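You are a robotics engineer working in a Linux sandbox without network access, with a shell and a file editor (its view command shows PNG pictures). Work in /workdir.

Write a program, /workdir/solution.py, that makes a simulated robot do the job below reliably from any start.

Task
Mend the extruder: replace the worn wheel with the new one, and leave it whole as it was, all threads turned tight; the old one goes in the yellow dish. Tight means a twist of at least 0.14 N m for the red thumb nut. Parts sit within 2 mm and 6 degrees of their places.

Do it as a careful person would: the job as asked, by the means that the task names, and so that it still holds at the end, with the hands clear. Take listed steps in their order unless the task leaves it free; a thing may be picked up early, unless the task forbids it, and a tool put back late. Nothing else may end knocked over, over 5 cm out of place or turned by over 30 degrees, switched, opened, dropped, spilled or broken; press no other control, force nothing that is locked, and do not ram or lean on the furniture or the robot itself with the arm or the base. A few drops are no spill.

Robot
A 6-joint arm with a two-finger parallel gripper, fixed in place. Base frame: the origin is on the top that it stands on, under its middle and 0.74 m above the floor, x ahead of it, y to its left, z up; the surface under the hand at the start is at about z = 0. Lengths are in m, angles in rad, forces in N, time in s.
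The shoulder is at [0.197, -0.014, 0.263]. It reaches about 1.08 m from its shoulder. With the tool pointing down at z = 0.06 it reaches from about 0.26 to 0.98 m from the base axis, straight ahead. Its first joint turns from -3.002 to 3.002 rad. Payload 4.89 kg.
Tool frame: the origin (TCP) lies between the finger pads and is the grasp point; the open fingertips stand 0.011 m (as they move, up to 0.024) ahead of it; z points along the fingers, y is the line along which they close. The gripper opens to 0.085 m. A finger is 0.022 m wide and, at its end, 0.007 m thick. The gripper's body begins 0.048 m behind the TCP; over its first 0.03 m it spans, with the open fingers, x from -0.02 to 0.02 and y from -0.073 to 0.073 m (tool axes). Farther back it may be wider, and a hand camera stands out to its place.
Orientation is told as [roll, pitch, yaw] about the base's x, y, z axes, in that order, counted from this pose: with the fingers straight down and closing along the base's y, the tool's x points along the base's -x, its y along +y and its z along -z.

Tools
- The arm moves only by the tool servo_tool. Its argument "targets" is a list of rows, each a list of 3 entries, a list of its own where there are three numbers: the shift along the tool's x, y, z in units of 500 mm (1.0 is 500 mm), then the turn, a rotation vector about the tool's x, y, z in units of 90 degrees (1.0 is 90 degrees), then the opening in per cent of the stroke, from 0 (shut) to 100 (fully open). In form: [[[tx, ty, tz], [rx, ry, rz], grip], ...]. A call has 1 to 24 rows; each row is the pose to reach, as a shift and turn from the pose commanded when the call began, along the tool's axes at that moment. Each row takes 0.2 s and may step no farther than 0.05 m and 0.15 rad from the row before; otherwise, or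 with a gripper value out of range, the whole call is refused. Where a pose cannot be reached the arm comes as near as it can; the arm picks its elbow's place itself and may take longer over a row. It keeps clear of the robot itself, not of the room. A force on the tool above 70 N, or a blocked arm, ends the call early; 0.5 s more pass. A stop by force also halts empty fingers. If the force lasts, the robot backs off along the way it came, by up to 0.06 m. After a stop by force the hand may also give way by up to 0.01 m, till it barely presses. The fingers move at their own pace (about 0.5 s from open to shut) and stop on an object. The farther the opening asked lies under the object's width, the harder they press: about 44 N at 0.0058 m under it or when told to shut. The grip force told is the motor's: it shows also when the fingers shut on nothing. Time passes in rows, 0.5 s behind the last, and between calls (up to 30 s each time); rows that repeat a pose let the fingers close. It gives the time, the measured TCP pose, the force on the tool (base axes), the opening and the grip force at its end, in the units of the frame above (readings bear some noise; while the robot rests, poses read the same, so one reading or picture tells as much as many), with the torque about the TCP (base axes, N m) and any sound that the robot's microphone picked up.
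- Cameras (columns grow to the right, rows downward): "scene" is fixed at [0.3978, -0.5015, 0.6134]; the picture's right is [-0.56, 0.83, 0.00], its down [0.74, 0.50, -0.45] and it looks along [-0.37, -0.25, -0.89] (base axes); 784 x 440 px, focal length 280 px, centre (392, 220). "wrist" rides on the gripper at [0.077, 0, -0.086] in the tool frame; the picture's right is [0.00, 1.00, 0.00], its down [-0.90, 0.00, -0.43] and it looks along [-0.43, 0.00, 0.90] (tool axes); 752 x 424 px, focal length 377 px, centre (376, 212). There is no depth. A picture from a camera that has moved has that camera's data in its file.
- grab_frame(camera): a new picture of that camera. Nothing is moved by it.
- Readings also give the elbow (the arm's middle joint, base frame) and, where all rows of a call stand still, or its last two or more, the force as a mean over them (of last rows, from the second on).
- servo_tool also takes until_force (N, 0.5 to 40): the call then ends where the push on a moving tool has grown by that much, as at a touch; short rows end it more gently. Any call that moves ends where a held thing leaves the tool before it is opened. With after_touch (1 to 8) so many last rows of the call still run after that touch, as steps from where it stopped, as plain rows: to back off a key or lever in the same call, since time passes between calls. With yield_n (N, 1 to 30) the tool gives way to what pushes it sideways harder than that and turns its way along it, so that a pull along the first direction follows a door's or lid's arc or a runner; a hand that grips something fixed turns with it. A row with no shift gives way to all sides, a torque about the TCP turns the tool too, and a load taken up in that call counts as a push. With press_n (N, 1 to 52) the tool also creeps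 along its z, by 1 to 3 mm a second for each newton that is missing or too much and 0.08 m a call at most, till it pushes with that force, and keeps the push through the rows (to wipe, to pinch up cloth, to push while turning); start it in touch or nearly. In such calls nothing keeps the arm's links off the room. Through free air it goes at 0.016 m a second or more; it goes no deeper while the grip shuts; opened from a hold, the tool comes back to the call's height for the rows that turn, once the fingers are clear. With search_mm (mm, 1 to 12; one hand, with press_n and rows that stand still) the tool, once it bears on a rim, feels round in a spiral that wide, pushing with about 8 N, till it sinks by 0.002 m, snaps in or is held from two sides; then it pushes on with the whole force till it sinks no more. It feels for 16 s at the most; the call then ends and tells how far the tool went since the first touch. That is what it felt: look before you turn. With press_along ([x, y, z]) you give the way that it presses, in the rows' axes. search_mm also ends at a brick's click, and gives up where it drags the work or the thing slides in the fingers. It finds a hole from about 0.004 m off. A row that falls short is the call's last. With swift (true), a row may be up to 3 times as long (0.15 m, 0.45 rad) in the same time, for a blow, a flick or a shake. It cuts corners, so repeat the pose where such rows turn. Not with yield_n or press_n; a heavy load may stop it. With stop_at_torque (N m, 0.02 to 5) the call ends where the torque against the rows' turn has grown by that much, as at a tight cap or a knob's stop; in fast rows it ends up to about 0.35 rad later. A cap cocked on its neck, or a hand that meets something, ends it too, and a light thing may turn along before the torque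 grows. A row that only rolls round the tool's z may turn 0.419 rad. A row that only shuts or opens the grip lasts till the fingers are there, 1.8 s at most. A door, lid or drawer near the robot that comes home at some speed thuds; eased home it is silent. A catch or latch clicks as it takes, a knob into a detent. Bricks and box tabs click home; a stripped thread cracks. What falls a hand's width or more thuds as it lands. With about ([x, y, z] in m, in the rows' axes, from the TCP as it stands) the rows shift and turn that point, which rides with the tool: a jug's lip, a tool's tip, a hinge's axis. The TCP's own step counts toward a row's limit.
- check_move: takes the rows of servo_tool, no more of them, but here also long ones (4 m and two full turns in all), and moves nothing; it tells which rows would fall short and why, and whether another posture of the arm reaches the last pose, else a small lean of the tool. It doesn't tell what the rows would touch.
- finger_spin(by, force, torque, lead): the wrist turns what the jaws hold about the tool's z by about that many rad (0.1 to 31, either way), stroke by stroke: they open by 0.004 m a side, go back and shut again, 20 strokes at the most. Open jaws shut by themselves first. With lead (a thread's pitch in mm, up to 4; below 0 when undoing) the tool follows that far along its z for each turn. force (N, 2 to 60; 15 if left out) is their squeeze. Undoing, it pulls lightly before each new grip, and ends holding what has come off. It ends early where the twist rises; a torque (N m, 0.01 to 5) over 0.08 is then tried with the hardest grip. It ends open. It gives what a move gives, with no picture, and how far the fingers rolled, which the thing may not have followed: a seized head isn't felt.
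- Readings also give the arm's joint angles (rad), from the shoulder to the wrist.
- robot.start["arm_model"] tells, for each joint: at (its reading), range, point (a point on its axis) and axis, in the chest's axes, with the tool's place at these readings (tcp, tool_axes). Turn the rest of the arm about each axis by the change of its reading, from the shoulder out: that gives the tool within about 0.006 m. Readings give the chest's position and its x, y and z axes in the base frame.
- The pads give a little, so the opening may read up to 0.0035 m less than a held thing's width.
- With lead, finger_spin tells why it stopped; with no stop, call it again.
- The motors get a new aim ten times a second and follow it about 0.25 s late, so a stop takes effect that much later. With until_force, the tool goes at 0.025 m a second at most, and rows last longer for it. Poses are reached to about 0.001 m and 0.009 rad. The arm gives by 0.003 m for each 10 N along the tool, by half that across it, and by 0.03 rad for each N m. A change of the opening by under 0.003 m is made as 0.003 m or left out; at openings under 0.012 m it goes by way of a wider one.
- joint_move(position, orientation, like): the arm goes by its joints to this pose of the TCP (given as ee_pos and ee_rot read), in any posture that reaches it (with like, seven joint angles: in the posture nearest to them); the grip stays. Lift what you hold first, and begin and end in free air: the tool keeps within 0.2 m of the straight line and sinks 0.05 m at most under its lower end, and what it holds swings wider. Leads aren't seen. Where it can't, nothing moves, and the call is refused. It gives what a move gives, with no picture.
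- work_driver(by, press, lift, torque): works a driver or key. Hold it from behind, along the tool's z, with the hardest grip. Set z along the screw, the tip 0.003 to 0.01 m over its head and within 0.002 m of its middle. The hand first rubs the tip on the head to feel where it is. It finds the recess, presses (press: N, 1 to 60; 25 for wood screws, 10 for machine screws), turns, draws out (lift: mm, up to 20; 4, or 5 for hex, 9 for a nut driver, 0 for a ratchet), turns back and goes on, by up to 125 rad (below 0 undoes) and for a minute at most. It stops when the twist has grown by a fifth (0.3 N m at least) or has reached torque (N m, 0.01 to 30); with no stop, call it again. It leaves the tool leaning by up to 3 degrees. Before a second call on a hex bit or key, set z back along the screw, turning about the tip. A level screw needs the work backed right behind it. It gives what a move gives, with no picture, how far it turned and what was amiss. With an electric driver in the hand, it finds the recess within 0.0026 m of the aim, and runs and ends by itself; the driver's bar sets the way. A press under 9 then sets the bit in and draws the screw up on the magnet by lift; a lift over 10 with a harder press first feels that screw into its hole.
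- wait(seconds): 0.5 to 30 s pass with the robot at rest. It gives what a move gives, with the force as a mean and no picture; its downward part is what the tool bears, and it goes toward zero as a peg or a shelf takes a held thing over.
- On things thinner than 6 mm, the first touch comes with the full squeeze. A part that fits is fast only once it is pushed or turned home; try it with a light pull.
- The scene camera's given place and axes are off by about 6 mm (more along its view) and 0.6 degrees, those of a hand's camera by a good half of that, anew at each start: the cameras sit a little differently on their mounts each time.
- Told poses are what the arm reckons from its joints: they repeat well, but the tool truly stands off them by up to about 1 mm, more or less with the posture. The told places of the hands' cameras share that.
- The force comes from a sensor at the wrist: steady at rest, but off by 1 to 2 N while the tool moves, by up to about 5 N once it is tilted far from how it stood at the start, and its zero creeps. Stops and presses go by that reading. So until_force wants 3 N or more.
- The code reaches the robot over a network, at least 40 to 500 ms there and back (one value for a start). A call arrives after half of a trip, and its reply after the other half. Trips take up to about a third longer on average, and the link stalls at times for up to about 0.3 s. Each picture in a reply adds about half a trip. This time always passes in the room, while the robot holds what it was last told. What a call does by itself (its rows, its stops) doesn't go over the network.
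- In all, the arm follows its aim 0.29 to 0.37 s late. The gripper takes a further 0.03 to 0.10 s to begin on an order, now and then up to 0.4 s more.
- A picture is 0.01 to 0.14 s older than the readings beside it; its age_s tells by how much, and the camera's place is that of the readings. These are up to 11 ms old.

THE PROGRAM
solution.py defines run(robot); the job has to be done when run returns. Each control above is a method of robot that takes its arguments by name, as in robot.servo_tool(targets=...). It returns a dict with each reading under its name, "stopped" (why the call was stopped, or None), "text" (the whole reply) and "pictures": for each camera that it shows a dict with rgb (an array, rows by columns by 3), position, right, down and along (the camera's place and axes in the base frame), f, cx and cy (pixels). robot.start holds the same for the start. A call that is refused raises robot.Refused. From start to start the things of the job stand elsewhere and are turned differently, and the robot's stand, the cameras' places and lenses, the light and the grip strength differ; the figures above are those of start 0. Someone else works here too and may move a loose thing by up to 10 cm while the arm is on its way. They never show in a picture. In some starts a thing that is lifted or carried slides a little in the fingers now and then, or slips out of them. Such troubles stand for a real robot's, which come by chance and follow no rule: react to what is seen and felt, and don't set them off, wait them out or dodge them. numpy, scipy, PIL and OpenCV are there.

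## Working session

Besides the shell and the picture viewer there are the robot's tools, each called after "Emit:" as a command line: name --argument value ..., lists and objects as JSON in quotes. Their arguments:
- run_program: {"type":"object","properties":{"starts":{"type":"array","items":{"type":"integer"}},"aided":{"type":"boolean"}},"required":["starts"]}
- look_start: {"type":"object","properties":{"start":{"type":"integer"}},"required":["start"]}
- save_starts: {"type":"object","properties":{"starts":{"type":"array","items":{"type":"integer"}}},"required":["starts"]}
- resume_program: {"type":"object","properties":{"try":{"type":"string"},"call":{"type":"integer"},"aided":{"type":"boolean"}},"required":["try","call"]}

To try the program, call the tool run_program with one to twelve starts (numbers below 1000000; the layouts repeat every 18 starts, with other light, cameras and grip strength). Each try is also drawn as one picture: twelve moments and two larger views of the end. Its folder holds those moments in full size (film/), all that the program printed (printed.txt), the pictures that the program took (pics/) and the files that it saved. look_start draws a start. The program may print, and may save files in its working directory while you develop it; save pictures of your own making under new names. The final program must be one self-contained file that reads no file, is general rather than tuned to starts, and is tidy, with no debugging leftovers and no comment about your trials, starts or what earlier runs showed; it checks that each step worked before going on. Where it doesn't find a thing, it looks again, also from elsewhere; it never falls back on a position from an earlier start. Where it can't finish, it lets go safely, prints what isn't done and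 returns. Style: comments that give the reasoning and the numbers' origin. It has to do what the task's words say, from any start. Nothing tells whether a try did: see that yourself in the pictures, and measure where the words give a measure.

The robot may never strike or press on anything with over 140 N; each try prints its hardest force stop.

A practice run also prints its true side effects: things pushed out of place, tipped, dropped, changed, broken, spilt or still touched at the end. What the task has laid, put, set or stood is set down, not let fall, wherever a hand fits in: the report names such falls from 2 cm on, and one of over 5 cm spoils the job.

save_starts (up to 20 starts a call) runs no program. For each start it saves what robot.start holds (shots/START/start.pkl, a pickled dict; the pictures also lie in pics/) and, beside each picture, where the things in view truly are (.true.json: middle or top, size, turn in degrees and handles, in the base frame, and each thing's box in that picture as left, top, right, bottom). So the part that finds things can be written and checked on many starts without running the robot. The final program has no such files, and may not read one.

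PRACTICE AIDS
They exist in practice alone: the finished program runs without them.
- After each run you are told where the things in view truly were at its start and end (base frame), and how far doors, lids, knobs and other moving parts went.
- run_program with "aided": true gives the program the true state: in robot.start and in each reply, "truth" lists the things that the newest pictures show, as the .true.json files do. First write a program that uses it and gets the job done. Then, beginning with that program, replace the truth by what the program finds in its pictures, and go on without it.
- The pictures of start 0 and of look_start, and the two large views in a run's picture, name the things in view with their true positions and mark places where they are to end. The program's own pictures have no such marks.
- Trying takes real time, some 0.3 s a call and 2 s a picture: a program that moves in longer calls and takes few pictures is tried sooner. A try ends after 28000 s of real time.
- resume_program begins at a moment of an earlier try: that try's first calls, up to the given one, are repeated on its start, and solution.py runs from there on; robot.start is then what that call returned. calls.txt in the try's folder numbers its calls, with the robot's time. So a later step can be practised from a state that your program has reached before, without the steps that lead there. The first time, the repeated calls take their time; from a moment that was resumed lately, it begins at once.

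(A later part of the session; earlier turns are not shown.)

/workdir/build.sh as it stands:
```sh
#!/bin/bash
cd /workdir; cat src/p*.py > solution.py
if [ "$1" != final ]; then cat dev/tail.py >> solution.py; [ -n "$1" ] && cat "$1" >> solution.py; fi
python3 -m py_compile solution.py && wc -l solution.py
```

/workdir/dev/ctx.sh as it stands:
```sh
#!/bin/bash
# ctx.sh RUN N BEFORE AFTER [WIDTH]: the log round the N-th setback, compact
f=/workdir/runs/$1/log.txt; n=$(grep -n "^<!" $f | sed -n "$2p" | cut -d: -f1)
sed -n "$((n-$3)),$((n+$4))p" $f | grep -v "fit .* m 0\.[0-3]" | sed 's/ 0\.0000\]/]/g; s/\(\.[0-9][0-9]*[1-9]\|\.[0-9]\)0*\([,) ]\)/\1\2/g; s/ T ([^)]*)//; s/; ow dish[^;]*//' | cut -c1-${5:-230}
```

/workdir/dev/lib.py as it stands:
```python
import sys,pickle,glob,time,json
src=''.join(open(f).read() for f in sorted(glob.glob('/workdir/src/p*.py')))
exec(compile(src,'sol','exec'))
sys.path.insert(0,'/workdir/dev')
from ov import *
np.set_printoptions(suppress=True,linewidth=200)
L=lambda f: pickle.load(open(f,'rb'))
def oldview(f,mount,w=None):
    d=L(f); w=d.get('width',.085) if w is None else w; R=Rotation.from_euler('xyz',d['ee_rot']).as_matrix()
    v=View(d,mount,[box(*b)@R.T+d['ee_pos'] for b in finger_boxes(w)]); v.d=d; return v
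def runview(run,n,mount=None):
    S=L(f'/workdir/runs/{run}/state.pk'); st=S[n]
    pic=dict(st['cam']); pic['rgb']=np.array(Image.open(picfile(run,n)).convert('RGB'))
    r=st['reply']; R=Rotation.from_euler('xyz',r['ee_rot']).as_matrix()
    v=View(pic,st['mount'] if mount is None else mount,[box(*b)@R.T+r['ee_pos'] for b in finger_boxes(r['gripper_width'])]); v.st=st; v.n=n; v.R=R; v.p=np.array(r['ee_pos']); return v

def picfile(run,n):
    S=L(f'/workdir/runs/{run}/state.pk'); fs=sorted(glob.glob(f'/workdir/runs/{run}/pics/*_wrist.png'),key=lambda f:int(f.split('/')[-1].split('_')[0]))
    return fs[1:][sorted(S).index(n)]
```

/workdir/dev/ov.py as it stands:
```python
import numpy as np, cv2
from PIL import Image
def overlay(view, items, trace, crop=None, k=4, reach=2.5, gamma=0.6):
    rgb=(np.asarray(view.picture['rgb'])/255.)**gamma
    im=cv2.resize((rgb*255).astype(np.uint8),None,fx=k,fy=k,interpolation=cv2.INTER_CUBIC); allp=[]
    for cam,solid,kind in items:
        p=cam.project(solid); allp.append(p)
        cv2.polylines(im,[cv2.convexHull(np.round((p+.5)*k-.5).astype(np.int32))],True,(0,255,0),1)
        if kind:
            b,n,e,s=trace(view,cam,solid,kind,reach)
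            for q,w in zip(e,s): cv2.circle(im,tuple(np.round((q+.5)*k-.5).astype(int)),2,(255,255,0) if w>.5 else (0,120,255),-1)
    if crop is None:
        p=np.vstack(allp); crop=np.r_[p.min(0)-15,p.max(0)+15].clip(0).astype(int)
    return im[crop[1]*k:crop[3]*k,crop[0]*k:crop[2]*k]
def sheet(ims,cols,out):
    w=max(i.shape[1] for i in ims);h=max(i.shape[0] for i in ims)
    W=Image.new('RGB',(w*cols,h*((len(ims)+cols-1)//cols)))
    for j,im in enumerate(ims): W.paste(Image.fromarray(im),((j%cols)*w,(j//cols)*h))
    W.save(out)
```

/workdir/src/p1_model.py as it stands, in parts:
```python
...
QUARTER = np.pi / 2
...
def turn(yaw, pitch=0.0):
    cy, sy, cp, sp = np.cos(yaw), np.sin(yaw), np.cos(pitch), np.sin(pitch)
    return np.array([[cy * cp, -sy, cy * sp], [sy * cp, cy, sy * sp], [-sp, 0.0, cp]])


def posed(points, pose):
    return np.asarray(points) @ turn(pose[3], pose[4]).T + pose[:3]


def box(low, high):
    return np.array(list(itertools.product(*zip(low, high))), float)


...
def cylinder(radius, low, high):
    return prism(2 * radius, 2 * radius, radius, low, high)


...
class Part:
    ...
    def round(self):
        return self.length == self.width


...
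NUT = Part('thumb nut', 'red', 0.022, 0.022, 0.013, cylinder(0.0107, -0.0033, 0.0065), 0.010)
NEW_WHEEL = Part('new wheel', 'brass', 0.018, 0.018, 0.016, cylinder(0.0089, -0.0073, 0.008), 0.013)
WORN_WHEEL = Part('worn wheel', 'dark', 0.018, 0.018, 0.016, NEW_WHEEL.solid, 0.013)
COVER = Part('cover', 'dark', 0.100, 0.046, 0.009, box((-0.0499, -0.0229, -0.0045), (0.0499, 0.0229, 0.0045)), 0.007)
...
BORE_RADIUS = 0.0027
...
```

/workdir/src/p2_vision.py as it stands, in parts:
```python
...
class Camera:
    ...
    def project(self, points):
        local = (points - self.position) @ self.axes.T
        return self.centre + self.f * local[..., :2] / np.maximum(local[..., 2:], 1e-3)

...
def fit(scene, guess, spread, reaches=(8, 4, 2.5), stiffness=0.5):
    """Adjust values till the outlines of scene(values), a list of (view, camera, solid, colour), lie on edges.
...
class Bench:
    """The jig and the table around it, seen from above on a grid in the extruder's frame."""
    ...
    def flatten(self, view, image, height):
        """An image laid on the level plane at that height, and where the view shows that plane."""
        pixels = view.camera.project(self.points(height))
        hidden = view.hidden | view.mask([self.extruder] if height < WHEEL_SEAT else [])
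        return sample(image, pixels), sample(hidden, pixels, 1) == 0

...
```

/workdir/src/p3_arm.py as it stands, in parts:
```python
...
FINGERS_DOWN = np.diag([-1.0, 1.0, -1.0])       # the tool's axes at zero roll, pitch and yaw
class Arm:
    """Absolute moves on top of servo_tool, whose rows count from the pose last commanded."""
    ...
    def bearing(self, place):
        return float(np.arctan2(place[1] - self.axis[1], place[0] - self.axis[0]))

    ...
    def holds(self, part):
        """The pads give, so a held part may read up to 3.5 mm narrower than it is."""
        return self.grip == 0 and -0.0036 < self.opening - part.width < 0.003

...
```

```bash
cd /workdir && dev/ctx.sh 016_start17 2 0 8 | grep look | head -1; cat > dev/holds.py <<'EOF'
import re
def hold_cases(runs):
    """(run, part, call no, offset, lean, is second look, truth line)"""
    P={'thumb nut':NUT,'cover':COVER,'new wheel':NEW_WHEEL,'worn wheel':WORN_WHEEL}
    for run in runs:
        lines=open(f'/workdir/runs/{run}/log.txt').read().split('\n'); part=None
        for i,l in enumerate(lines):
            m=re.search(r'> grasp (thumb nut|cover|new wheel|worn wheel)',l)
            if m: part=P[m[1]]; k=0
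            m=re.search(r'> in_hand Hold\[(.*?)\] lean (\S+)',l)
            if m:
                n=int(re.search(r'#(\d+) look',lines[i+1])[1])
                yield run,part,n,np.array(m[1].split(),float),float(m[2]),k,lines[i+1]; k+=1
EOF
cat > /tmp/t.py <<'EOF'
exec(open('/workdir/dev/lib.py').read()); exec(open('/workdir/dev/holds.py').read())
runs=[f'016_start{k}' for k in (0,5,1,16,17)]+['015_start6']
ims=[]
for run,part,n,off,lean,k,tl in hold_cases(runs):
    v=runview(run,n)
    solids=[(part.solid,part.colour)]+([(cylinder(BORE_RADIUS, part.height / 2, part.height / 2), 'dark')] if part.round else [])
    sc=lambda p:[(v,v.camera,posed(s,p)@v.R.T+v.p,c) for s,c in solids]
    val,m=fit(sc,np.r_[off,0,lean],[0.003,0.0003,0.003,0,0.1],(14,7,4,2.5))
    nm={NUT:'umb nut',COVER:'r cover',NEW_WHEEL:'w wheel'}[part]
    T=[np.array(eval(x)) for x in re.findall(nm+r' (\[.*?\])',tl)]; T=min(T,key=lambda t:np.linalg.norm(t-v.p)) if T else None
    print(run[4:],part.name[-5:],n,k,'w',v.st['reply']['gripper_width'],'fit',np.round(val[[0,1,2]]*1000,1),round(val[4],3),np.round(m,2),'truth',None if T is None else np.round((T-v.p)@v.R*1000,1))
    if (run,n) in (('016_start5',221),('016_start5',225),('016_start5',250),('016_start0',166),('016_start0',170)): ims.append(overlay(v,[(c,s,col) for _,c,s,col in sc(val)],trace,k=4 if part.round else 1))
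sheet(ims,5,'/tmp/a.png')
for run in sorted(glob.glob('runs/016*'))+['runs/015_start2','runs/015_start6']:
    run=run[5:]; S=L(f'runs/{run}/state.pk'); ns=[n for n in sorted(S) if S[n]['extruder'] is not None][:3]; out=[]
    for n in ns:
        v=runview(run,n); b=Bench(v.st['extruder'],1); im,seen=b.flatten(v,v.rgb,0.0); out.append(np.round(np.median(im[seen&(b.past_edge<-0.035)],axis=0),2))
    print(run,*out)
EOF
python3 /tmp/t.py
```

```text
  #164 look w wheel [0.558, 0.135, 0.073] y143.0 t0; r cover [0.757, 0.24, 0.014] y44.0 t0; umb nut [0.565, 0.283, 0.016] y137.0 t0; umb nut [0.693, 0.198, 0.016] y-47.0 t0; n wheel [0.647, 0.259, 0.021] y45.0 t0
start0 wheel 123 0 w 0.0179 fit [  6.9  -0.1 -18.8] -0.015 [0.75 0.83] truth [  7.4  -0.4 -19.3]
start0 wheel 127 1 w 0.0179 fit [ 14.7  -0.  -27.4] -0.16 [0.49 0.62] truth [  7.6   0.2 -19.8]
start0 cover 166 0 w 0.046 fit [  0.1  -0.2 -19.8] -0.0 [0.97] truth [  0.   -0.6 -19.2]
start0 cover 170 1 w 0.046 fit [ -0.4  -0.3 -23.3] -0.002 [0.94] truth [ -0.3  -0.1 -23.9]
start0 cover 196 0 w 0.046 fit [  0.3   0.4 -19.8] 0.006 [0.98] truth [  0.5   0.2 -19.3]
start0 cover 200 1 w 0.046 fit [  0.   -0.1 -19.8] 0.005 [0.94] truth [ -0.1  -0.7 -19.6]
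start0 b nut 223 0 w 0.022 fit [  0.2  -0.1 -21.3] -0.027 [0.92 0.92] truth [  0.1  -0.4 -19.9]
start0 b nut 227 1 w 0.0217 fit [  0.   -0.4 -21. ] -0.029 [0.9  0.88] truth [ -0.6   0.1 -20.3]
start0 b nut 252 0 w 0.022 fit [ -0.1  -0.3 -21.9] -0.018 [0.96 0.92] truth [ -0.2  -0.1 -20.7]
start0 b nut 256 1 w 0.022 fit [  0.2  -0.1 -22.1] -0.017 [1.   0.92] truth [ -0.5  -0.4 -21.5]
start5 wheel 118 0 w 0.0168 fit [  7.6  -0.2 -19.8] -0.014 [0.89 0.88] truth [  6.6  -0.1 -19.5]
start5 wheel 122 1 w 0.0168 fit [  6.9   0.3 -19. ] 0.003 [0.76 0.67] truth [  7.    0.6 -19.2]
start5 cover 142 0 w 0.0459 fit [ -0.    0.1 -18.6] -0.0 [0.94] truth [ -0.3  -0.4 -18.6]
start5 cover 146 1 w 0.0459 fit [  0.4  -0.1 -18.9] -0.002 [0.94] truth [ -0.5  -0.1 -19.1]
start5 b nut 172 0 w 0.0205 fit [ -0.2  -0.1 -19.8] 0.009 [0.95 1.  ] truth [ -1.1  -0.  -18.7]
start5 b nut 189 0 w 0.0221 fit [  0.3  -0.2 -20.6] -0.016 [1.   0.96] truth [ -1.6   0.4 -19.3]
start5 b nut 193 1 w 0.0221 fit [  0.   -0.1 -19.3] -0.014 [0.88 0.96] truth [ -0.6  -0.3 -19.1]
start5 b nut 221 0 w 0.0205 fit [  0.7   0.2 -20.3] -0.016 [1. 1.] truth [ -0.7   0.4 -18.9]
start5 b nut 225 1 w 0.0205 fit [  1.2  -0.2 -18.1] -0.007 [0.96 1.  ] truth [ -1.    0.4 -16.7]
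start5 b nut 246 0 w 0.0205 fit [  0.9   0.1 -21.1] -0.022 [1. 1.] truth [ -0.5  -0.6 -19.5]
start5 b nut 250 1 w 0.0201 fit [  0.9  -0.1 -17.5] -0.002 [0.98 1.  ] truth [ -0.4  -0.3 -16.6]
start5 b nut 271 0 w 0.0205 fit [  1.    0.3 -19.6] -0.02 [0.98 0.92] truth [ -0.4  -0.3 -18.5]
start5 b nut 275 1 w 0.0205 fit [  0.6   0.  -19.3] -0.013 [0.98 1.  ] truth [ -0.7   0.  -18.3]
start1 wheel 121 0 w 0.0168 fit [  6.9   0.4 -19.4] 0.018 [0.94 0.75] truth [  7.3   0.1 -18.8]
start1 wheel 125 1 w 0.0168 fit [  7.3   0.6 -19.5] 0.01 [0.67 0.83] truth [  7.1   0.4 -18.6]
start1 cover 149 0 w 0.046 fit [  0.4   0.6 -18.9] -0.001 [0.99] truth [  0.5  -0.2 -18.1]
start1 cover 153 1 w 0.046 fit [  0.    0.6 -19.1] -0.002 [0.96] truth [  0.1  -0.2 -18.9]
start1 b nut 175 0 w 0.0221 fit [  0.  -0. -20.] 0.002 [0.98 0.88] truth [ -0.9  -0.4 -18.7]
start1 b nut 179 1 w 0.0221 fit [ -0.6   0.9 -19.9] -0.008 [1. 1.] truth [ -0.9   0.6 -19.4]
start1 b nut 206 0 w 0.0204 fit [  0.6   0.  -20.8] -0.014 [1. 1.] truth [ -1.   -0.4 -18.9]
start1 b nut 210 1 w 0.0204 fit [ -0.    0.5 -20.9] 0.001 [0.96 0.96] truth [ -0.6   0.3 -19.2]
start16 wheel 117 0 w 0.0181 fit [ 13.2   0.4 -26. ] -0.128 [0.51 0.79] truth [  6.1   0.  -19.3]
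start16 wheel 121 1 w 0.0181 fit [ 13.2   0.4 -25.7] -0.129 [0.57 0.58] truth [  5.4  -0.1 -19.7]
start16 cover 145 0 w 0.0461 fit [  0.2   0.1 -18.9] -0.004 [1.] truth [ -0.5  -0.2 -19. ]
start16 cover 149 1 w 0.0461 fit [  0.2   0.4 -19.1] -0.004 [0.97] truth [ -0.3  -0.4 -18.8]
start16 b nut 171 0 w 0.022 fit [  0.3   0.4 -20.5] -0.0 [0.96 0.88] truth [ -0.4   1.1 -19.8]
start16 b nut 175 1 w 0.0204 fit [  0.1   0.3 -19.2] -0.031 [0.98 0.92] truth [ -0.8   0.2 -18.9]
start16 b nut 204 0 w 0.0204 fit [  0.7   0.5 -19.9] -0.016 [1. 1.] truth [ -0.6   1.1 -19.2]
start16 b nut 208 1 w 0.0204 fit [  1.1   0.3 -21.1] -0.026 [0.93 1.  ] truth [ -0.7   0.5 -19.4]
start17 wheel 117 0 w 0.0175 fit [  7.    0.  -20.2] -0.0 [0.94 0.75] truth [  6.9  -0.2 -19.4]
start17 wheel 121 1 w 0.0175 fit [  6.8   0.3 -19.9] 0.004 [0.58 0.79] truth [  7.3   0.4 -18.9]
start17 cover 140 0 w 0.046 fit [ -0.1  -0.  -18.3] 0.001 [1.] truth [  0.    0.7 -17.4]
start17 cover 180 0 w 0.046 fit [ -0.2   0.3 -18.9] -0.001 [1.] truth [  0.1   1.  -18.1]
start17 cover 184 1 w 0.046 fit [ -0.4   0.  -18.9] -0.003 [0.97] truth [ -0.3   0.4 -18.8]
start17 b nut 209 0 w 0.022 fit [  0.8   0.5 -20.2] -0.019 [0.96 0.92] truth [  0.4   0.6 -18.8]
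start17 b nut 213 1 w 0.022 fit [ -0.1   0.1 -19.5] -0.007 [0.97 0.92] truth [ -0.6   0.5 -18.4]
start17 b nut 243 0 w 0.0205 fit [ -0.5  -0.4 -21.5] -0.002 [1.   0.88] truth [ -2.1   0.3 -19.3]
start17 b nut 247 1 w 0.0205 fit [ -0.8   0.  -21.1] 0.0 [0.96 0.96] truth [ -1.4   0.5 -20.3]
start6 wheel 111 0 w 0.0179 fit [  7.2   0.5 -19.7] 0.01 [0.72 0.88] truth [  6.9  -0.1 -19.2]
start6 wheel 115 1 w 0.0179 fit [ 14.    0.2 -26.7] -0.11 [0.58 0.62] truth [  6.7  -0.  -18.8]
start6 cover 137 0 w 0.046 fit [ -0.3  -0.1 -18.7] -0.002 [0.98] truth [ -0.1  -0.1 -18.1]
start6 cover 141 1 w 0.046 fit [ -0.4   0.3 -19. ] -0.002 [0.91] truth [ -0.7   0.3 -18.7]
start6 b nut 161 0 w 0.0221 fit [  0.9   0.4 -20.7] 0.005 [0.93 0.96] truth [ -0.5   0.1 -19.1]
start6 b nut 165 1 w 0.0221 fit [ -0.6   0.  -19. ] -0.002 [0.94 0.96] truth [ -0.2  -0.5 -19. ]
start6 b nut 187 0 w 0.0221 fit [  0.8   0.1 -20.7] 0.01 [0.96 1.  ] truth [ -0.1   0.3 -19.1]
start6 b nut 191 1 w 0.0221 fit [  0.3   0.5 -20.6] 0.016 [0.94 0.83] truth [ -0.1   0.1 -19.2]
016_start0 [0.63 0.61 0.58] [0.59 0.58 0.54] [0.61 0.6  0.56]
016_start1 [0.67 0.64 0.59] [0.78 0.73 0.67] [0.73 0.69 0.61]
016_start15 [0.65 0.59 0.54] [0.8  0.73 0.69] [0.72 0.66 0.62]
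016_start16 [0.7  0.66 0.62] [0.83 0.79 0.74] [0.79 0.74 0.68]
016_start17 [0.8  0.74 0.67] [0.87 0.82 0.76] [0.82 0.77 0.7 ]
016_start3 [0.69 0.62 0.55] [0.79 0.72 0.66] [0.67 0.62 0.55]
016_start5 [0.67 0.66 0.65] [0.64 0.62 0.61] [0.57 0.55 0.54]
016_start9 [0.65 0.59 0.53] [0.73 0.67 0.61] [0.68 0.63 0.56]
015_start2 [0.91 0.86 0.72] [0.69 0.65 0.6 ] [0.74 0.71 0.66]
015_start6 [0.73 0.7  0.69] [0.79 0.76 0.73] [0.76 0.73 0.72]
```

View /tmp/a.png

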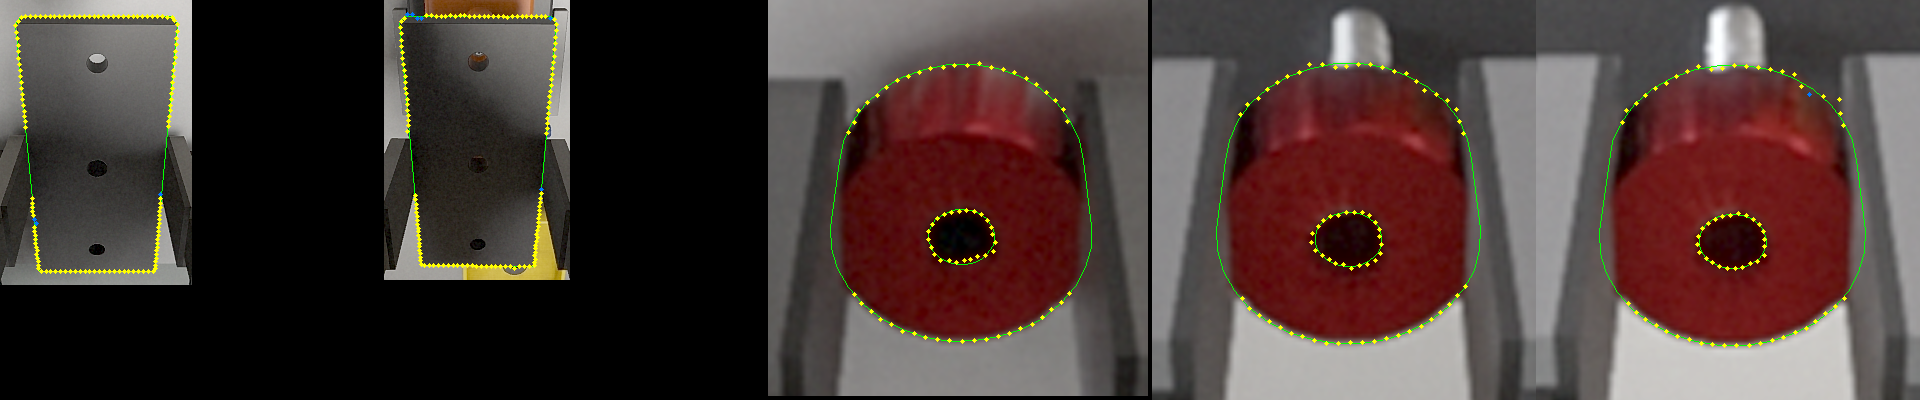

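```bash
cd /workdir && cat > /tmp/t.py <<'EOF'
exec(open('/workdir/dev/lib.py').read()); exec(open('/workdir/dev/holds.py').read())
runs=[f'016_start{k}' for k in (0,5,1,16,17)]+['015_start6']
for part,nm,zc,g in ((NUT,'umb nut',0.0158,[0.0107,-0.0033,0.0065,0.0065,0.0027]),(NEW_WHEEL,'w wheel',0.0173,[0.0089,-0.0073,0.008,0.008,0.0027])):
  res=[]
  for run in runs:
    lines=open(f'runs/{run}/log.txt').read().split('\n')
    for i,l in enumerate(lines):
        m=re.search(r'< find \(\[(.*?)\], \(V(\d+), V(\d+)\)',l)
        if not m or f'grip_yaw {part.name}' not in lines[i+1]: continue
        pose=np.array(m[1].split(),float); vs=[runview(run,int(m[k])) for k in (2,3)]
        j=next((j for j in range(i,i+16) if '> in_hand' in lines[j]),None)
        if j is None: continue
        h=runview(run,int(re.search(r'#(\d+) look',lines[j+1])[1]))
        def sc(p):
            out=[]
            for v,xy in ((vs[0],p[:2]),(vs[1],p[:2]),(h,p[2:4])):
                o=np.r_[xy,zc]; out+=[(v,v.camera,cylinder(p[4],p[5],p[6])+o,part.colour),(v,v.camera,cylinder(p[8],p[7],p[7])+o,'dark')]
            return out
        val,mm=fit(sc,np.r_[pose[:2],pose[:2],g],[.001]*4+[.001]*5,(4,2.5,2.5))
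        res.append(val[4:]); print(run,np.round(val[4:]*1000,1),np.round((val[2:4]-val[:2])@h.R[:2,:2]*1000,1),np.round(mm,2))
  print(part.name,np.round(np.median(res,axis=0)*1000,2),np.round(np.std(res,axis=0)*1000,2))
EOF
python3 /tmp/t.py
grep -n "" runs/016_start15/calls.txt | sed -n '110,113p'
cat > /tmp/x.py <<'EOF'
def run(robot):
    arm = Arm(robot)
    def rows(poses):
        tool = arm.aim_attitude @ FINGERS_DOWN
        return [[list((np.array(p) - arm.aim) @ tool / 0.5), list(Rotation.from_matrix(tool.T @ turn(y, t) @ FINGERS_DOWN).as_rotvec() / QUARTER), 40] for p, y, t in poses]
    r = robot.check_move(targets=rows([((0.3345, 0.0115, 0.036), 0.78, 0)])); print(list(r.keys())); print(r['text'], '|', r['stopped'])
    r = robot.check_move(targets=rows([((0.3345, 0.0115, 0.146), 0.78, 0), ((0.3345, 0.0115, 0.036), 0.78, 0), ((0.3345, 0.0115, 0.146), 0.78, 0)])); print(r['text'])
    r = robot.check_move(targets=rows([((0.4345, 0.0115, 0.036), 0.78, 0)])); print(r['text'])
    for p in ((0.339, 0.016), (0.32, 0.0), (0.30, 0.0), (0.32, -0.1), (0.30, 0.1), (0.25, 0.2), (0.2, -0.25)):
        out = ''
        for y in np.arange(-8, 9) * np.pi / 12:
            r = robot.check_move(targets=rows([((*p, 0.034), y + arm.bearing(p), 0)]))
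            out += 'x' if 'short' in r['text'] and 'no row' not in r['text'] else '.'
        print(p, out, r.get('t'))
EOF
./build.sh /tmp/x.py
```

```text
016_start0 [10.5 -2.7  7.1  6.8  2.8] [-0.8  0. ] [0.89 1.   0.89 1.   0.92 0.92]
016_start0 [10.7 -2.8  6.6  6.9  3. ] [-0.6 -0.1] [1.   1.   1.   0.83 0.96 0.83]
016_start5 [10.2 -4.7  6.7  6.1  2.5] [-0.2  0.5] [1.   1.   0.94 1.   0.95 0.96]
016_start5 [10.4 -3.3  6.9  6.5  2.6] [0.2 0. ] [0.95 1.   0.94 1.   0.94 0.92]
016_start5 [10.2 -4.4  6.6  5.8  2.6] [-0.   0.3] [0.97 1.   0.86 0.79 0.98 1.  ]
016_start5 [10.2 -3.8  7.   6.3  2.6] [-0.5  0.6] [0.97 0.96 1.   1.   0.98 1.  ]
016_start5 [10.2 -4.4  6.7  5.9  2.6] [0.6 0.5] [1.   1.   1.   0.96 0.91 0.92]
016_start1 [10.1 -4.7  6.4  5.9  2.6] [ 0.  -0.9] [0.92 0.88 0.78 0.88 0.9  0.88]
016_start1 [10.3 -4.   6.6  6.1  2.6] [-0.9  0.2] [0.95 1.   1.   0.79 0.96 0.96]
016_start16 [10.3 -3.2  7.3  7.   2.7] [-0.4  0.1] [1.   1.   0.95 0.83 0.96 0.88]
016_start16 [10.4 -4.1  6.7  6.1  2.6] [ 0.4 -0.4] [0.78 1.   1.   0.75 0.98 1.  ]
016_start17 [10.4 -4.8  5.9  5.4  2.7] [0.4 0.1] [0.95 1.   0.79 0.79 0.86 0.96]
016_start17 [10.4 -4.2  6.   5.7  2.7] [-0.7 -0.4] [0.89 0.99 1.   0.75 0.98 0.92]
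015_start6 [10.4 -4.   6.2  6.2  2.7] [0.2 0.2] [0.92 0.79 1.   0.83 0.95 1.  ]
015_start6 [10.3 -3.6  6.7  6.5  2.6] [-0.1  0.3] [0.94 1.   0.83 1.   0.91 0.96]
thumb nut [10.33 -4.02  6.67  6.15  2.64] [0.13 0.64 0.37 0.44 0.11]
016_start0 [ 8.9 -7.1  8.2  8.1  2.9] [-0.1  0.2] [0.94 1.   0.91 1.   0.77 0.79]
016_start5 [ 8.9 -7.9  7.3  7.2  2.7] [ 0.5 -0.5] [0.79 1.   1.   1.   0.92 0.83]
016_start1 [ 8.9 -8.3  7.   7.2  2.7] [0.1 0.9] [0.97 1.   0.85 1.   0.9  0.75]
016_start16 [ 8.8 -7.3  8.3  8.1  2.7] [-0.3  0.2] [0.91 1.   0.88 0.96 0.78 0.88]
016_start17 [ 8.7 -7.8  7.8  7.6  2.7] [-0.8  0.1] [0.86 1.   0.97 0.88 0.92 0.75]
015_start6 [ 8.9 -7.6  7.5  7.7  2.7] [-0.   0.5] [0.97 1.   0.94 1.   0.75 0.88]
new wheel [ 8.9  -7.69  7.63  7.65  2.69] [0.1  0.39 0.47 0.37 0.09]
110:110 585.1 s servo_tool
111:111 585.5 s grab_frame
112:112 587.8 s servo_tool
113:113 589.3 s servo_tool
1044 solution.py
```

Emit:
resume_program --try "016_start15" --call 111 --aided true

```text
start 15: the program ran to its end; ended at 633 s after 122 calls; force stops 0; side effects: none; picture: runs/017_start15/film.png
truly, at the start (base frame, m): new wheel middle [0.339, 0.016, 0.017], turned -21.0 degrees; extruder cover middle [0.523, 0.099, 0.087], turned 45.0 degrees; red thumb nut middle [0.496, 0.072, 0.098], turned 45.0 degrees; red thumb nut middle [0.55, 0.126, 0.098], turned 45.0 degrees; feed scrap top [0.596, 0.212, 0.013], turned -125.0 degrees; extruder leaflet middle [0.331, 0.343, 0.133], turned 43.0 degrees; yellow dish middle [0.596, 0.212, 0.02], turned -125.0 degrees; extruder middle [0.523, 0.099, 0.056], turned 45.0 degrees; repair jig plate middle [0.513, 0.11, 0.01], turned 45.0 degrees
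truly, at the end (base frame, m): new wheel middle [0.339, 0.016, 0.017], turned -21.0 degrees; extruder cover middle [0.66, 0.303, 0.014], turned 135.0 degrees; red thumb nut middle [0.701, 0.218, 0.016], turned 42.0 degrees; red thumb nut middle [0.658, 0.161, 0.016], turned -47.0 degrees; worn wheel middle [0.597, 0.211, 0.021], turned 44.0 degrees; feed scrap top [0.596, 0.212, 0.013], turned -125.0 degrees; extruder middle [0.523, 0.098, 0.056], turned 45.0 degrees; repair jig plate middle [0.513, 0.11, 0.01], turned 45.0 degrees; extruder leaflet middle [0.331, 0.343, 0.133], turned 43.0 degrees; yellow dish middle [0.596, 0.212, 0.02], turned -125.0 degrees
['stopped', 'text', 'would fall short', 'truth', 'pictures']
would fall short: row 1 (row 1: the arm would meet the robot's body; short by 0.023 m and 0.0 rad; no clear posture reaches the last pose from here; it does with the tool turned by [-0.192, -0.192, 0.0] rad about the base axes) | None
would fall short: row 2 (row 2: the arm would meet the robot's body; short by 0.026 m and 0.0 rad; another posture of the arm reaches the last pose)
every row is in reach
(0.339, 0.016) xxxxxxxxxxxxxxxxx None
(0.32, 0.0) xxxxxxxxxxxxxxxxx None
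(0.3, 0.0) xxxxxxxxxxxxxxxxx None
(0.32, -0.1) xxxxxxxxxxxxxxxxx None
(0.3, 0.1) xxxxxxxxxxxxxxxxx None
(0.25, 0.2) xxxxxxxxxxxxxxxxx None
(0.2, -0.25) xxxxxxxxxxxxxxxxx None
```

```bash
cd /workdir && cat > /tmp/x.py <<'EOF'
def run(robot):
    arm = Arm(robot)
    def rows(poses):
        tool = arm.aim_attitude @ FINGERS_DOWN
        return [[list((np.array(p) - arm.aim) @ tool / 0.5), list(Rotation.from_matrix(tool.T @ turn(y, t) @ FINGERS_DOWN).as_rotvec() / QUARTER), 40] for p, y, t in poses]
    def ok(r, b, y, t, z=0.034):
        p = arm.axis[:2] + r * np.array([np.cos(b), np.sin(b)]); q = arm.axis[:2] + 0.36 * np.array([np.cos(b), np.sin(b)])
        rep = robot.check_move(targets=rows([((*q, 0.16), b + y, 0), ((*p, 0.146), b + y, t), ((*p, z), b + y, t)]))
        return '.' if not rep['would fall short'] else ('x' if 'row 3' in rep['text'][:30] else 'X')
    R = (0.22, 0.24, 0.26, 0.27, 0.28, 0.29, 0.30)
    print(R)
    for b in (0.05, -0.6, 0.6):
        for y in (0, 1.57, -1.57):
            print('b', b, 'y', y, *['p%+.2f ' % t + ''.join(ok(r, b, y, t) for r in R) for t in ((0, -0.3, -0.15, 0.15, 0.3) if b == 0.05 else (0,))])
    print('z', *[''.join(ok(r, 0.05, 0, 0, z) for r in R) for z in (0.025, 0.05, 0.08)])
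    rep = robot.check_move(targets=rows([((0.3345, 0.0115, 0.036), 0.78, 0)])); print(repr(rep['would fall short']))
EOF
./build.sh /tmp/x.py
```

```text
1046 solution.py
```

Emit:
resume_program --try "016_start15" --call 111 --aided true

```text
start 15: the program crashed; ended at 588 s after 6 calls; force stops 0; side effects: none; picture: runs/018_start15/film.png
truly, at the start (base frame, m): new wheel middle [0.339, 0.016, 0.017], turned -21.0 degrees; extruder cover middle [0.523, 0.099, 0.087], turned 45.0 degrees; red thumb nut middle [0.496, 0.072, 0.098], turned 45.0 degrees; red thumb nut middle [0.55, 0.126, 0.098], turned 45.0 degrees; feed scrap top [0.596, 0.212, 0.013], turned -125.0 degrees; extruder leaflet middle [0.331, 0.343, 0.133], turned 43.0 degrees; yellow dish middle [0.596, 0.212, 0.02], turned -125.0 degrees; extruder middle [0.523, 0.099, 0.056], turned 45.0 degrees; repair jig plate middle [0.513, 0.11, 0.01], turned 45.0 degrees
truly, at the end (base frame, m): new wheel middle [0.339, 0.016, 0.017], turned -21.0 degrees; extruder cover middle [0.66, 0.303, 0.014], turned 135.0 degrees; red thumb nut middle [0.701, 0.218, 0.016], turned 42.0 degrees; red thumb nut middle [0.658, 0.161, 0.016], turned -47.0 degrees; worn wheel middle [0.597, 0.211, 0.021], turned 44.0 degrees; feed scrap top [0.596, 0.212, 0.013], turned -125.0 degrees; extruder middle [0.523, 0.098, 0.056], turned 45.0 degrees; repair jig plate middle [0.513, 0.11, 0.01], turned 45.0 degrees; extruder leaflet middle [0.331, 0.343, 0.133], turned 43.0 degrees; yellow dish middle [0.596, 0.212, 0.02], turned -125.0 degrees
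(0.22, 0.24, 0.26, 0.27, 0.28, 0.29, 0.3)
Traceback (most recent call last):
  File "solution.py", line 1044, in run
    print('b', b, 'y', y, *['p%+.2f ' % t + ''.join(ok(r, b, y, t) for r in R) for t in ((0, -0.3, -0.15, 0.15, 0.3) if b == 0.05 else (0,))])
                                            ~~~~~~~^^^^^^^^^^^^^^^^^^^^^^^^^^^
  File "solution.py", line 1044, in <genexpr>
    print('b', b, 'y', y, *['p%+.2f ' % t + ''.join(ok(r, b, y, t) for r in R) for t in ((0, -0.3, -0.15, 0.15, 0.3) if b == 0.05 else (0,))])
                                                    ~~^^^^^^^^^^^^
  File "solution.py", line 1039, in ok
    return '.' if not rep['would fall short'] else ('x' if 'row 3' in rep['text'][:30] else 'X')
                      ~~~^^^^^^^^^^^^^^^^^^^^
KeyError: 'would fall short'
```

```bash
cd /workdir && sed -i "s/if not rep\['would fall short'\] else/if 'would fall short' not in rep else/" /tmp/x.py && ./build.sh /tmp/x.py
```

```text
1046 solution.py
```

Emit:
resume_program --try "016_start15" --call 111 --aided true

```text
start 15: the program ran to its end; ended at 652 s after 169 calls; force stops 0; side effects: none; picture: runs/019_start15/film.png
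truly, at the start (base frame, m): new wheel middle [0.339, 0.016, 0.017], turned -21.0 degrees; extruder cover middle [0.523, 0.099, 0.087], turned 45.0 degrees; red thumb nut middle [0.496, 0.072, 0.098], turned 45.0 degrees; red thumb nut middle [0.55, 0.126, 0.098], turned 45.0 degrees; feed scrap top [0.596, 0.212, 0.013], turned -125.0 degrees; extruder leaflet middle [0.331, 0.343, 0.133], turned 43.0 degrees; yellow dish middle [0.596, 0.212, 0.02], turned -125.0 degrees; extruder middle [0.523, 0.099, 0.056], turned 45.0 degrees; repair jig plate middle [0.513, 0.11, 0.01], turned 45.0 degrees
truly, at the end (base frame, m): new wheel middle [0.339, 0.016, 0.017], turned -21.0 degrees; extruder cover middle [0.66, 0.303, 0.014], turned 135.0 degrees; red thumb nut middle [0.701, 0.218, 0.016], turned 42.0 degrees; red thumb nut middle [0.658, 0.161, 0.016], turned -47.0 degrees; worn wheel middle [0.597, 0.211, 0.021], turned 44.0 degrees; feed scrap top [0.596, 0.212, 0.013], turned -125.0 degrees; extruder middle [0.523, 0.098, 0.056], turned 45.0 degrees; repair jig plate middle [0.513, 0.11, 0.01], turned 45.0 degrees; extruder leaflet middle [0.331, 0.343, 0.133], turned 43.0 degrees; yellow dish middle [0.596, 0.212, 0.02], turned -125.0 degrees
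(0.22, 0.24, 0.26, 0.27, 0.28, 0.29, 0.3)
b 0.05 y 0 p+0.00 Xxxxx.. p-0.30 XXXXXXX p-0.15 XXXXxxx p+0.15 xx..... p+0.30 .......
b 0.05 y 1.57 p+0.00 Xxxxx.. p-0.30 xxx.... p-0.15 xxxx... p+0.15 Xxxxx.. p+0.30 Xxxx...
b 0.05 y -1.57 p+0.00 Xxxxx.. p-0.30 Xxxx... p-0.15 Xxxxx.. p+0.15 xxxx... p+0.30 xxx....
b -0.6 y 0 p+0.00 Xxxxx..
b -0.6 y 1.57 p+0.00 Xxxxx..
b -0.6 y -1.57 p+0.00 Xxxxx..
b 0.6 y 0 p+0.00 Xxxxx..
b 0.6 y 1.57 p+0.00 Xxxxx..
b 0.6 y -1.57 p+0.00 Xxxxx..
z Xxxxx.. Xxxx... Xxx....
"row 1 (row 1: the arm would meet the robot's body; short by 0.024 m and 0.0 rad; no clear posture reaches the last pose from here; it does with the tool turned by [-0.192, -0.192, 0.0] rad about the base axes)"
```

```bash
cd /workdir && cat > /tmp/t.py <<'EOF'
exec(open('/workdir/dev/lib.py').read())
run='016_start17'; S=L(f'runs/{run}/state.pk')
import re
ns=[int(x) for l in open(f'runs/{run}/log.txt') if '< inspect' in l for x in re.findall(r'V(\d+)',l)]
print(ns, sorted(S))
ims=[]
cands=[]
for n in sorted(S):
    if S[n]['extruder'] is None or not 85<n<135: continue
    v=runview(run,n); c=v.camera.project(posed([0,0,0.03],v.st['extruder']))
    if 100<c[0]<650 and 60<c[1]<370: cands.append(n)
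print(cands)
for n in cands[:6]:
    v=runview(run,n); ex=v.st['extruder']
    items=[(v.camera,posed(box((-.055,-.04,0.0119),(.055,.04,0.012)),ex),None),(v.camera,posed(box((-.064,-.049,0.0),(.064,.049,0.0001)),ex),None),(v.camera,posed(box((-.05,-.023,0.0552),(.05,.023,0.0553)),ex),None)]
    ims.append(overlay(v,items,trace,k=2,gamma=0.5))
sheet(ims,3,'/tmp/a.png')
EOF
python3 /tmp/t.py; grep -h "< thread_on" runs/016_start*/log.txt | tr '\n' ' '
```

```text
[29, 31, 50, 52, 72, 74, 90, 92, 105, 107, 128, 130, 145, 147, 149, 151, 164, 166, 168, 170, 194, 196, 198, 200, 224, 226, 228, 230, 256, 258] [3, 6, 8, 11, 14, 16, 18, 23, 25, 27, 29, 31, 33, 50, 52, 54, 70, 72, 74, 86, 88, 90, 92, 105, 107, 109, 111, 117, 121, 128, 130, 132, 134, 140, 145, 147, 149, 151, 153, 155, 164, 166, 168, 170, 172, 174, 180, 184, 194, 196, 198, 200, 202, 204, 209, 213, 224, 226, 228, 230, 232, 234, 243, 247, 256, 258]
[90, 92, 105, 107, 111, 121, 128, 130]
 < thread_on 0.0006  < thread_on 0.0009  < thread_on 0.0002  < thread_on 0.0006  < thread_on -0.0002  < thread_on -0.0001  < thread_on -0.0018  < thread_on -0.0007  < thread_on 0.0004  < thread_on -0.0001  < thread_on -0.0014  < thread_on -0.0011  < thread_on 0.0004  < thread_on 0.0001  < thread_on -0.0024  < thread_on -0.0006  < thread_on -0.0002  < thread_on 0.0003  < thread_on -0.0012  < thread_on -0.0020 
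```

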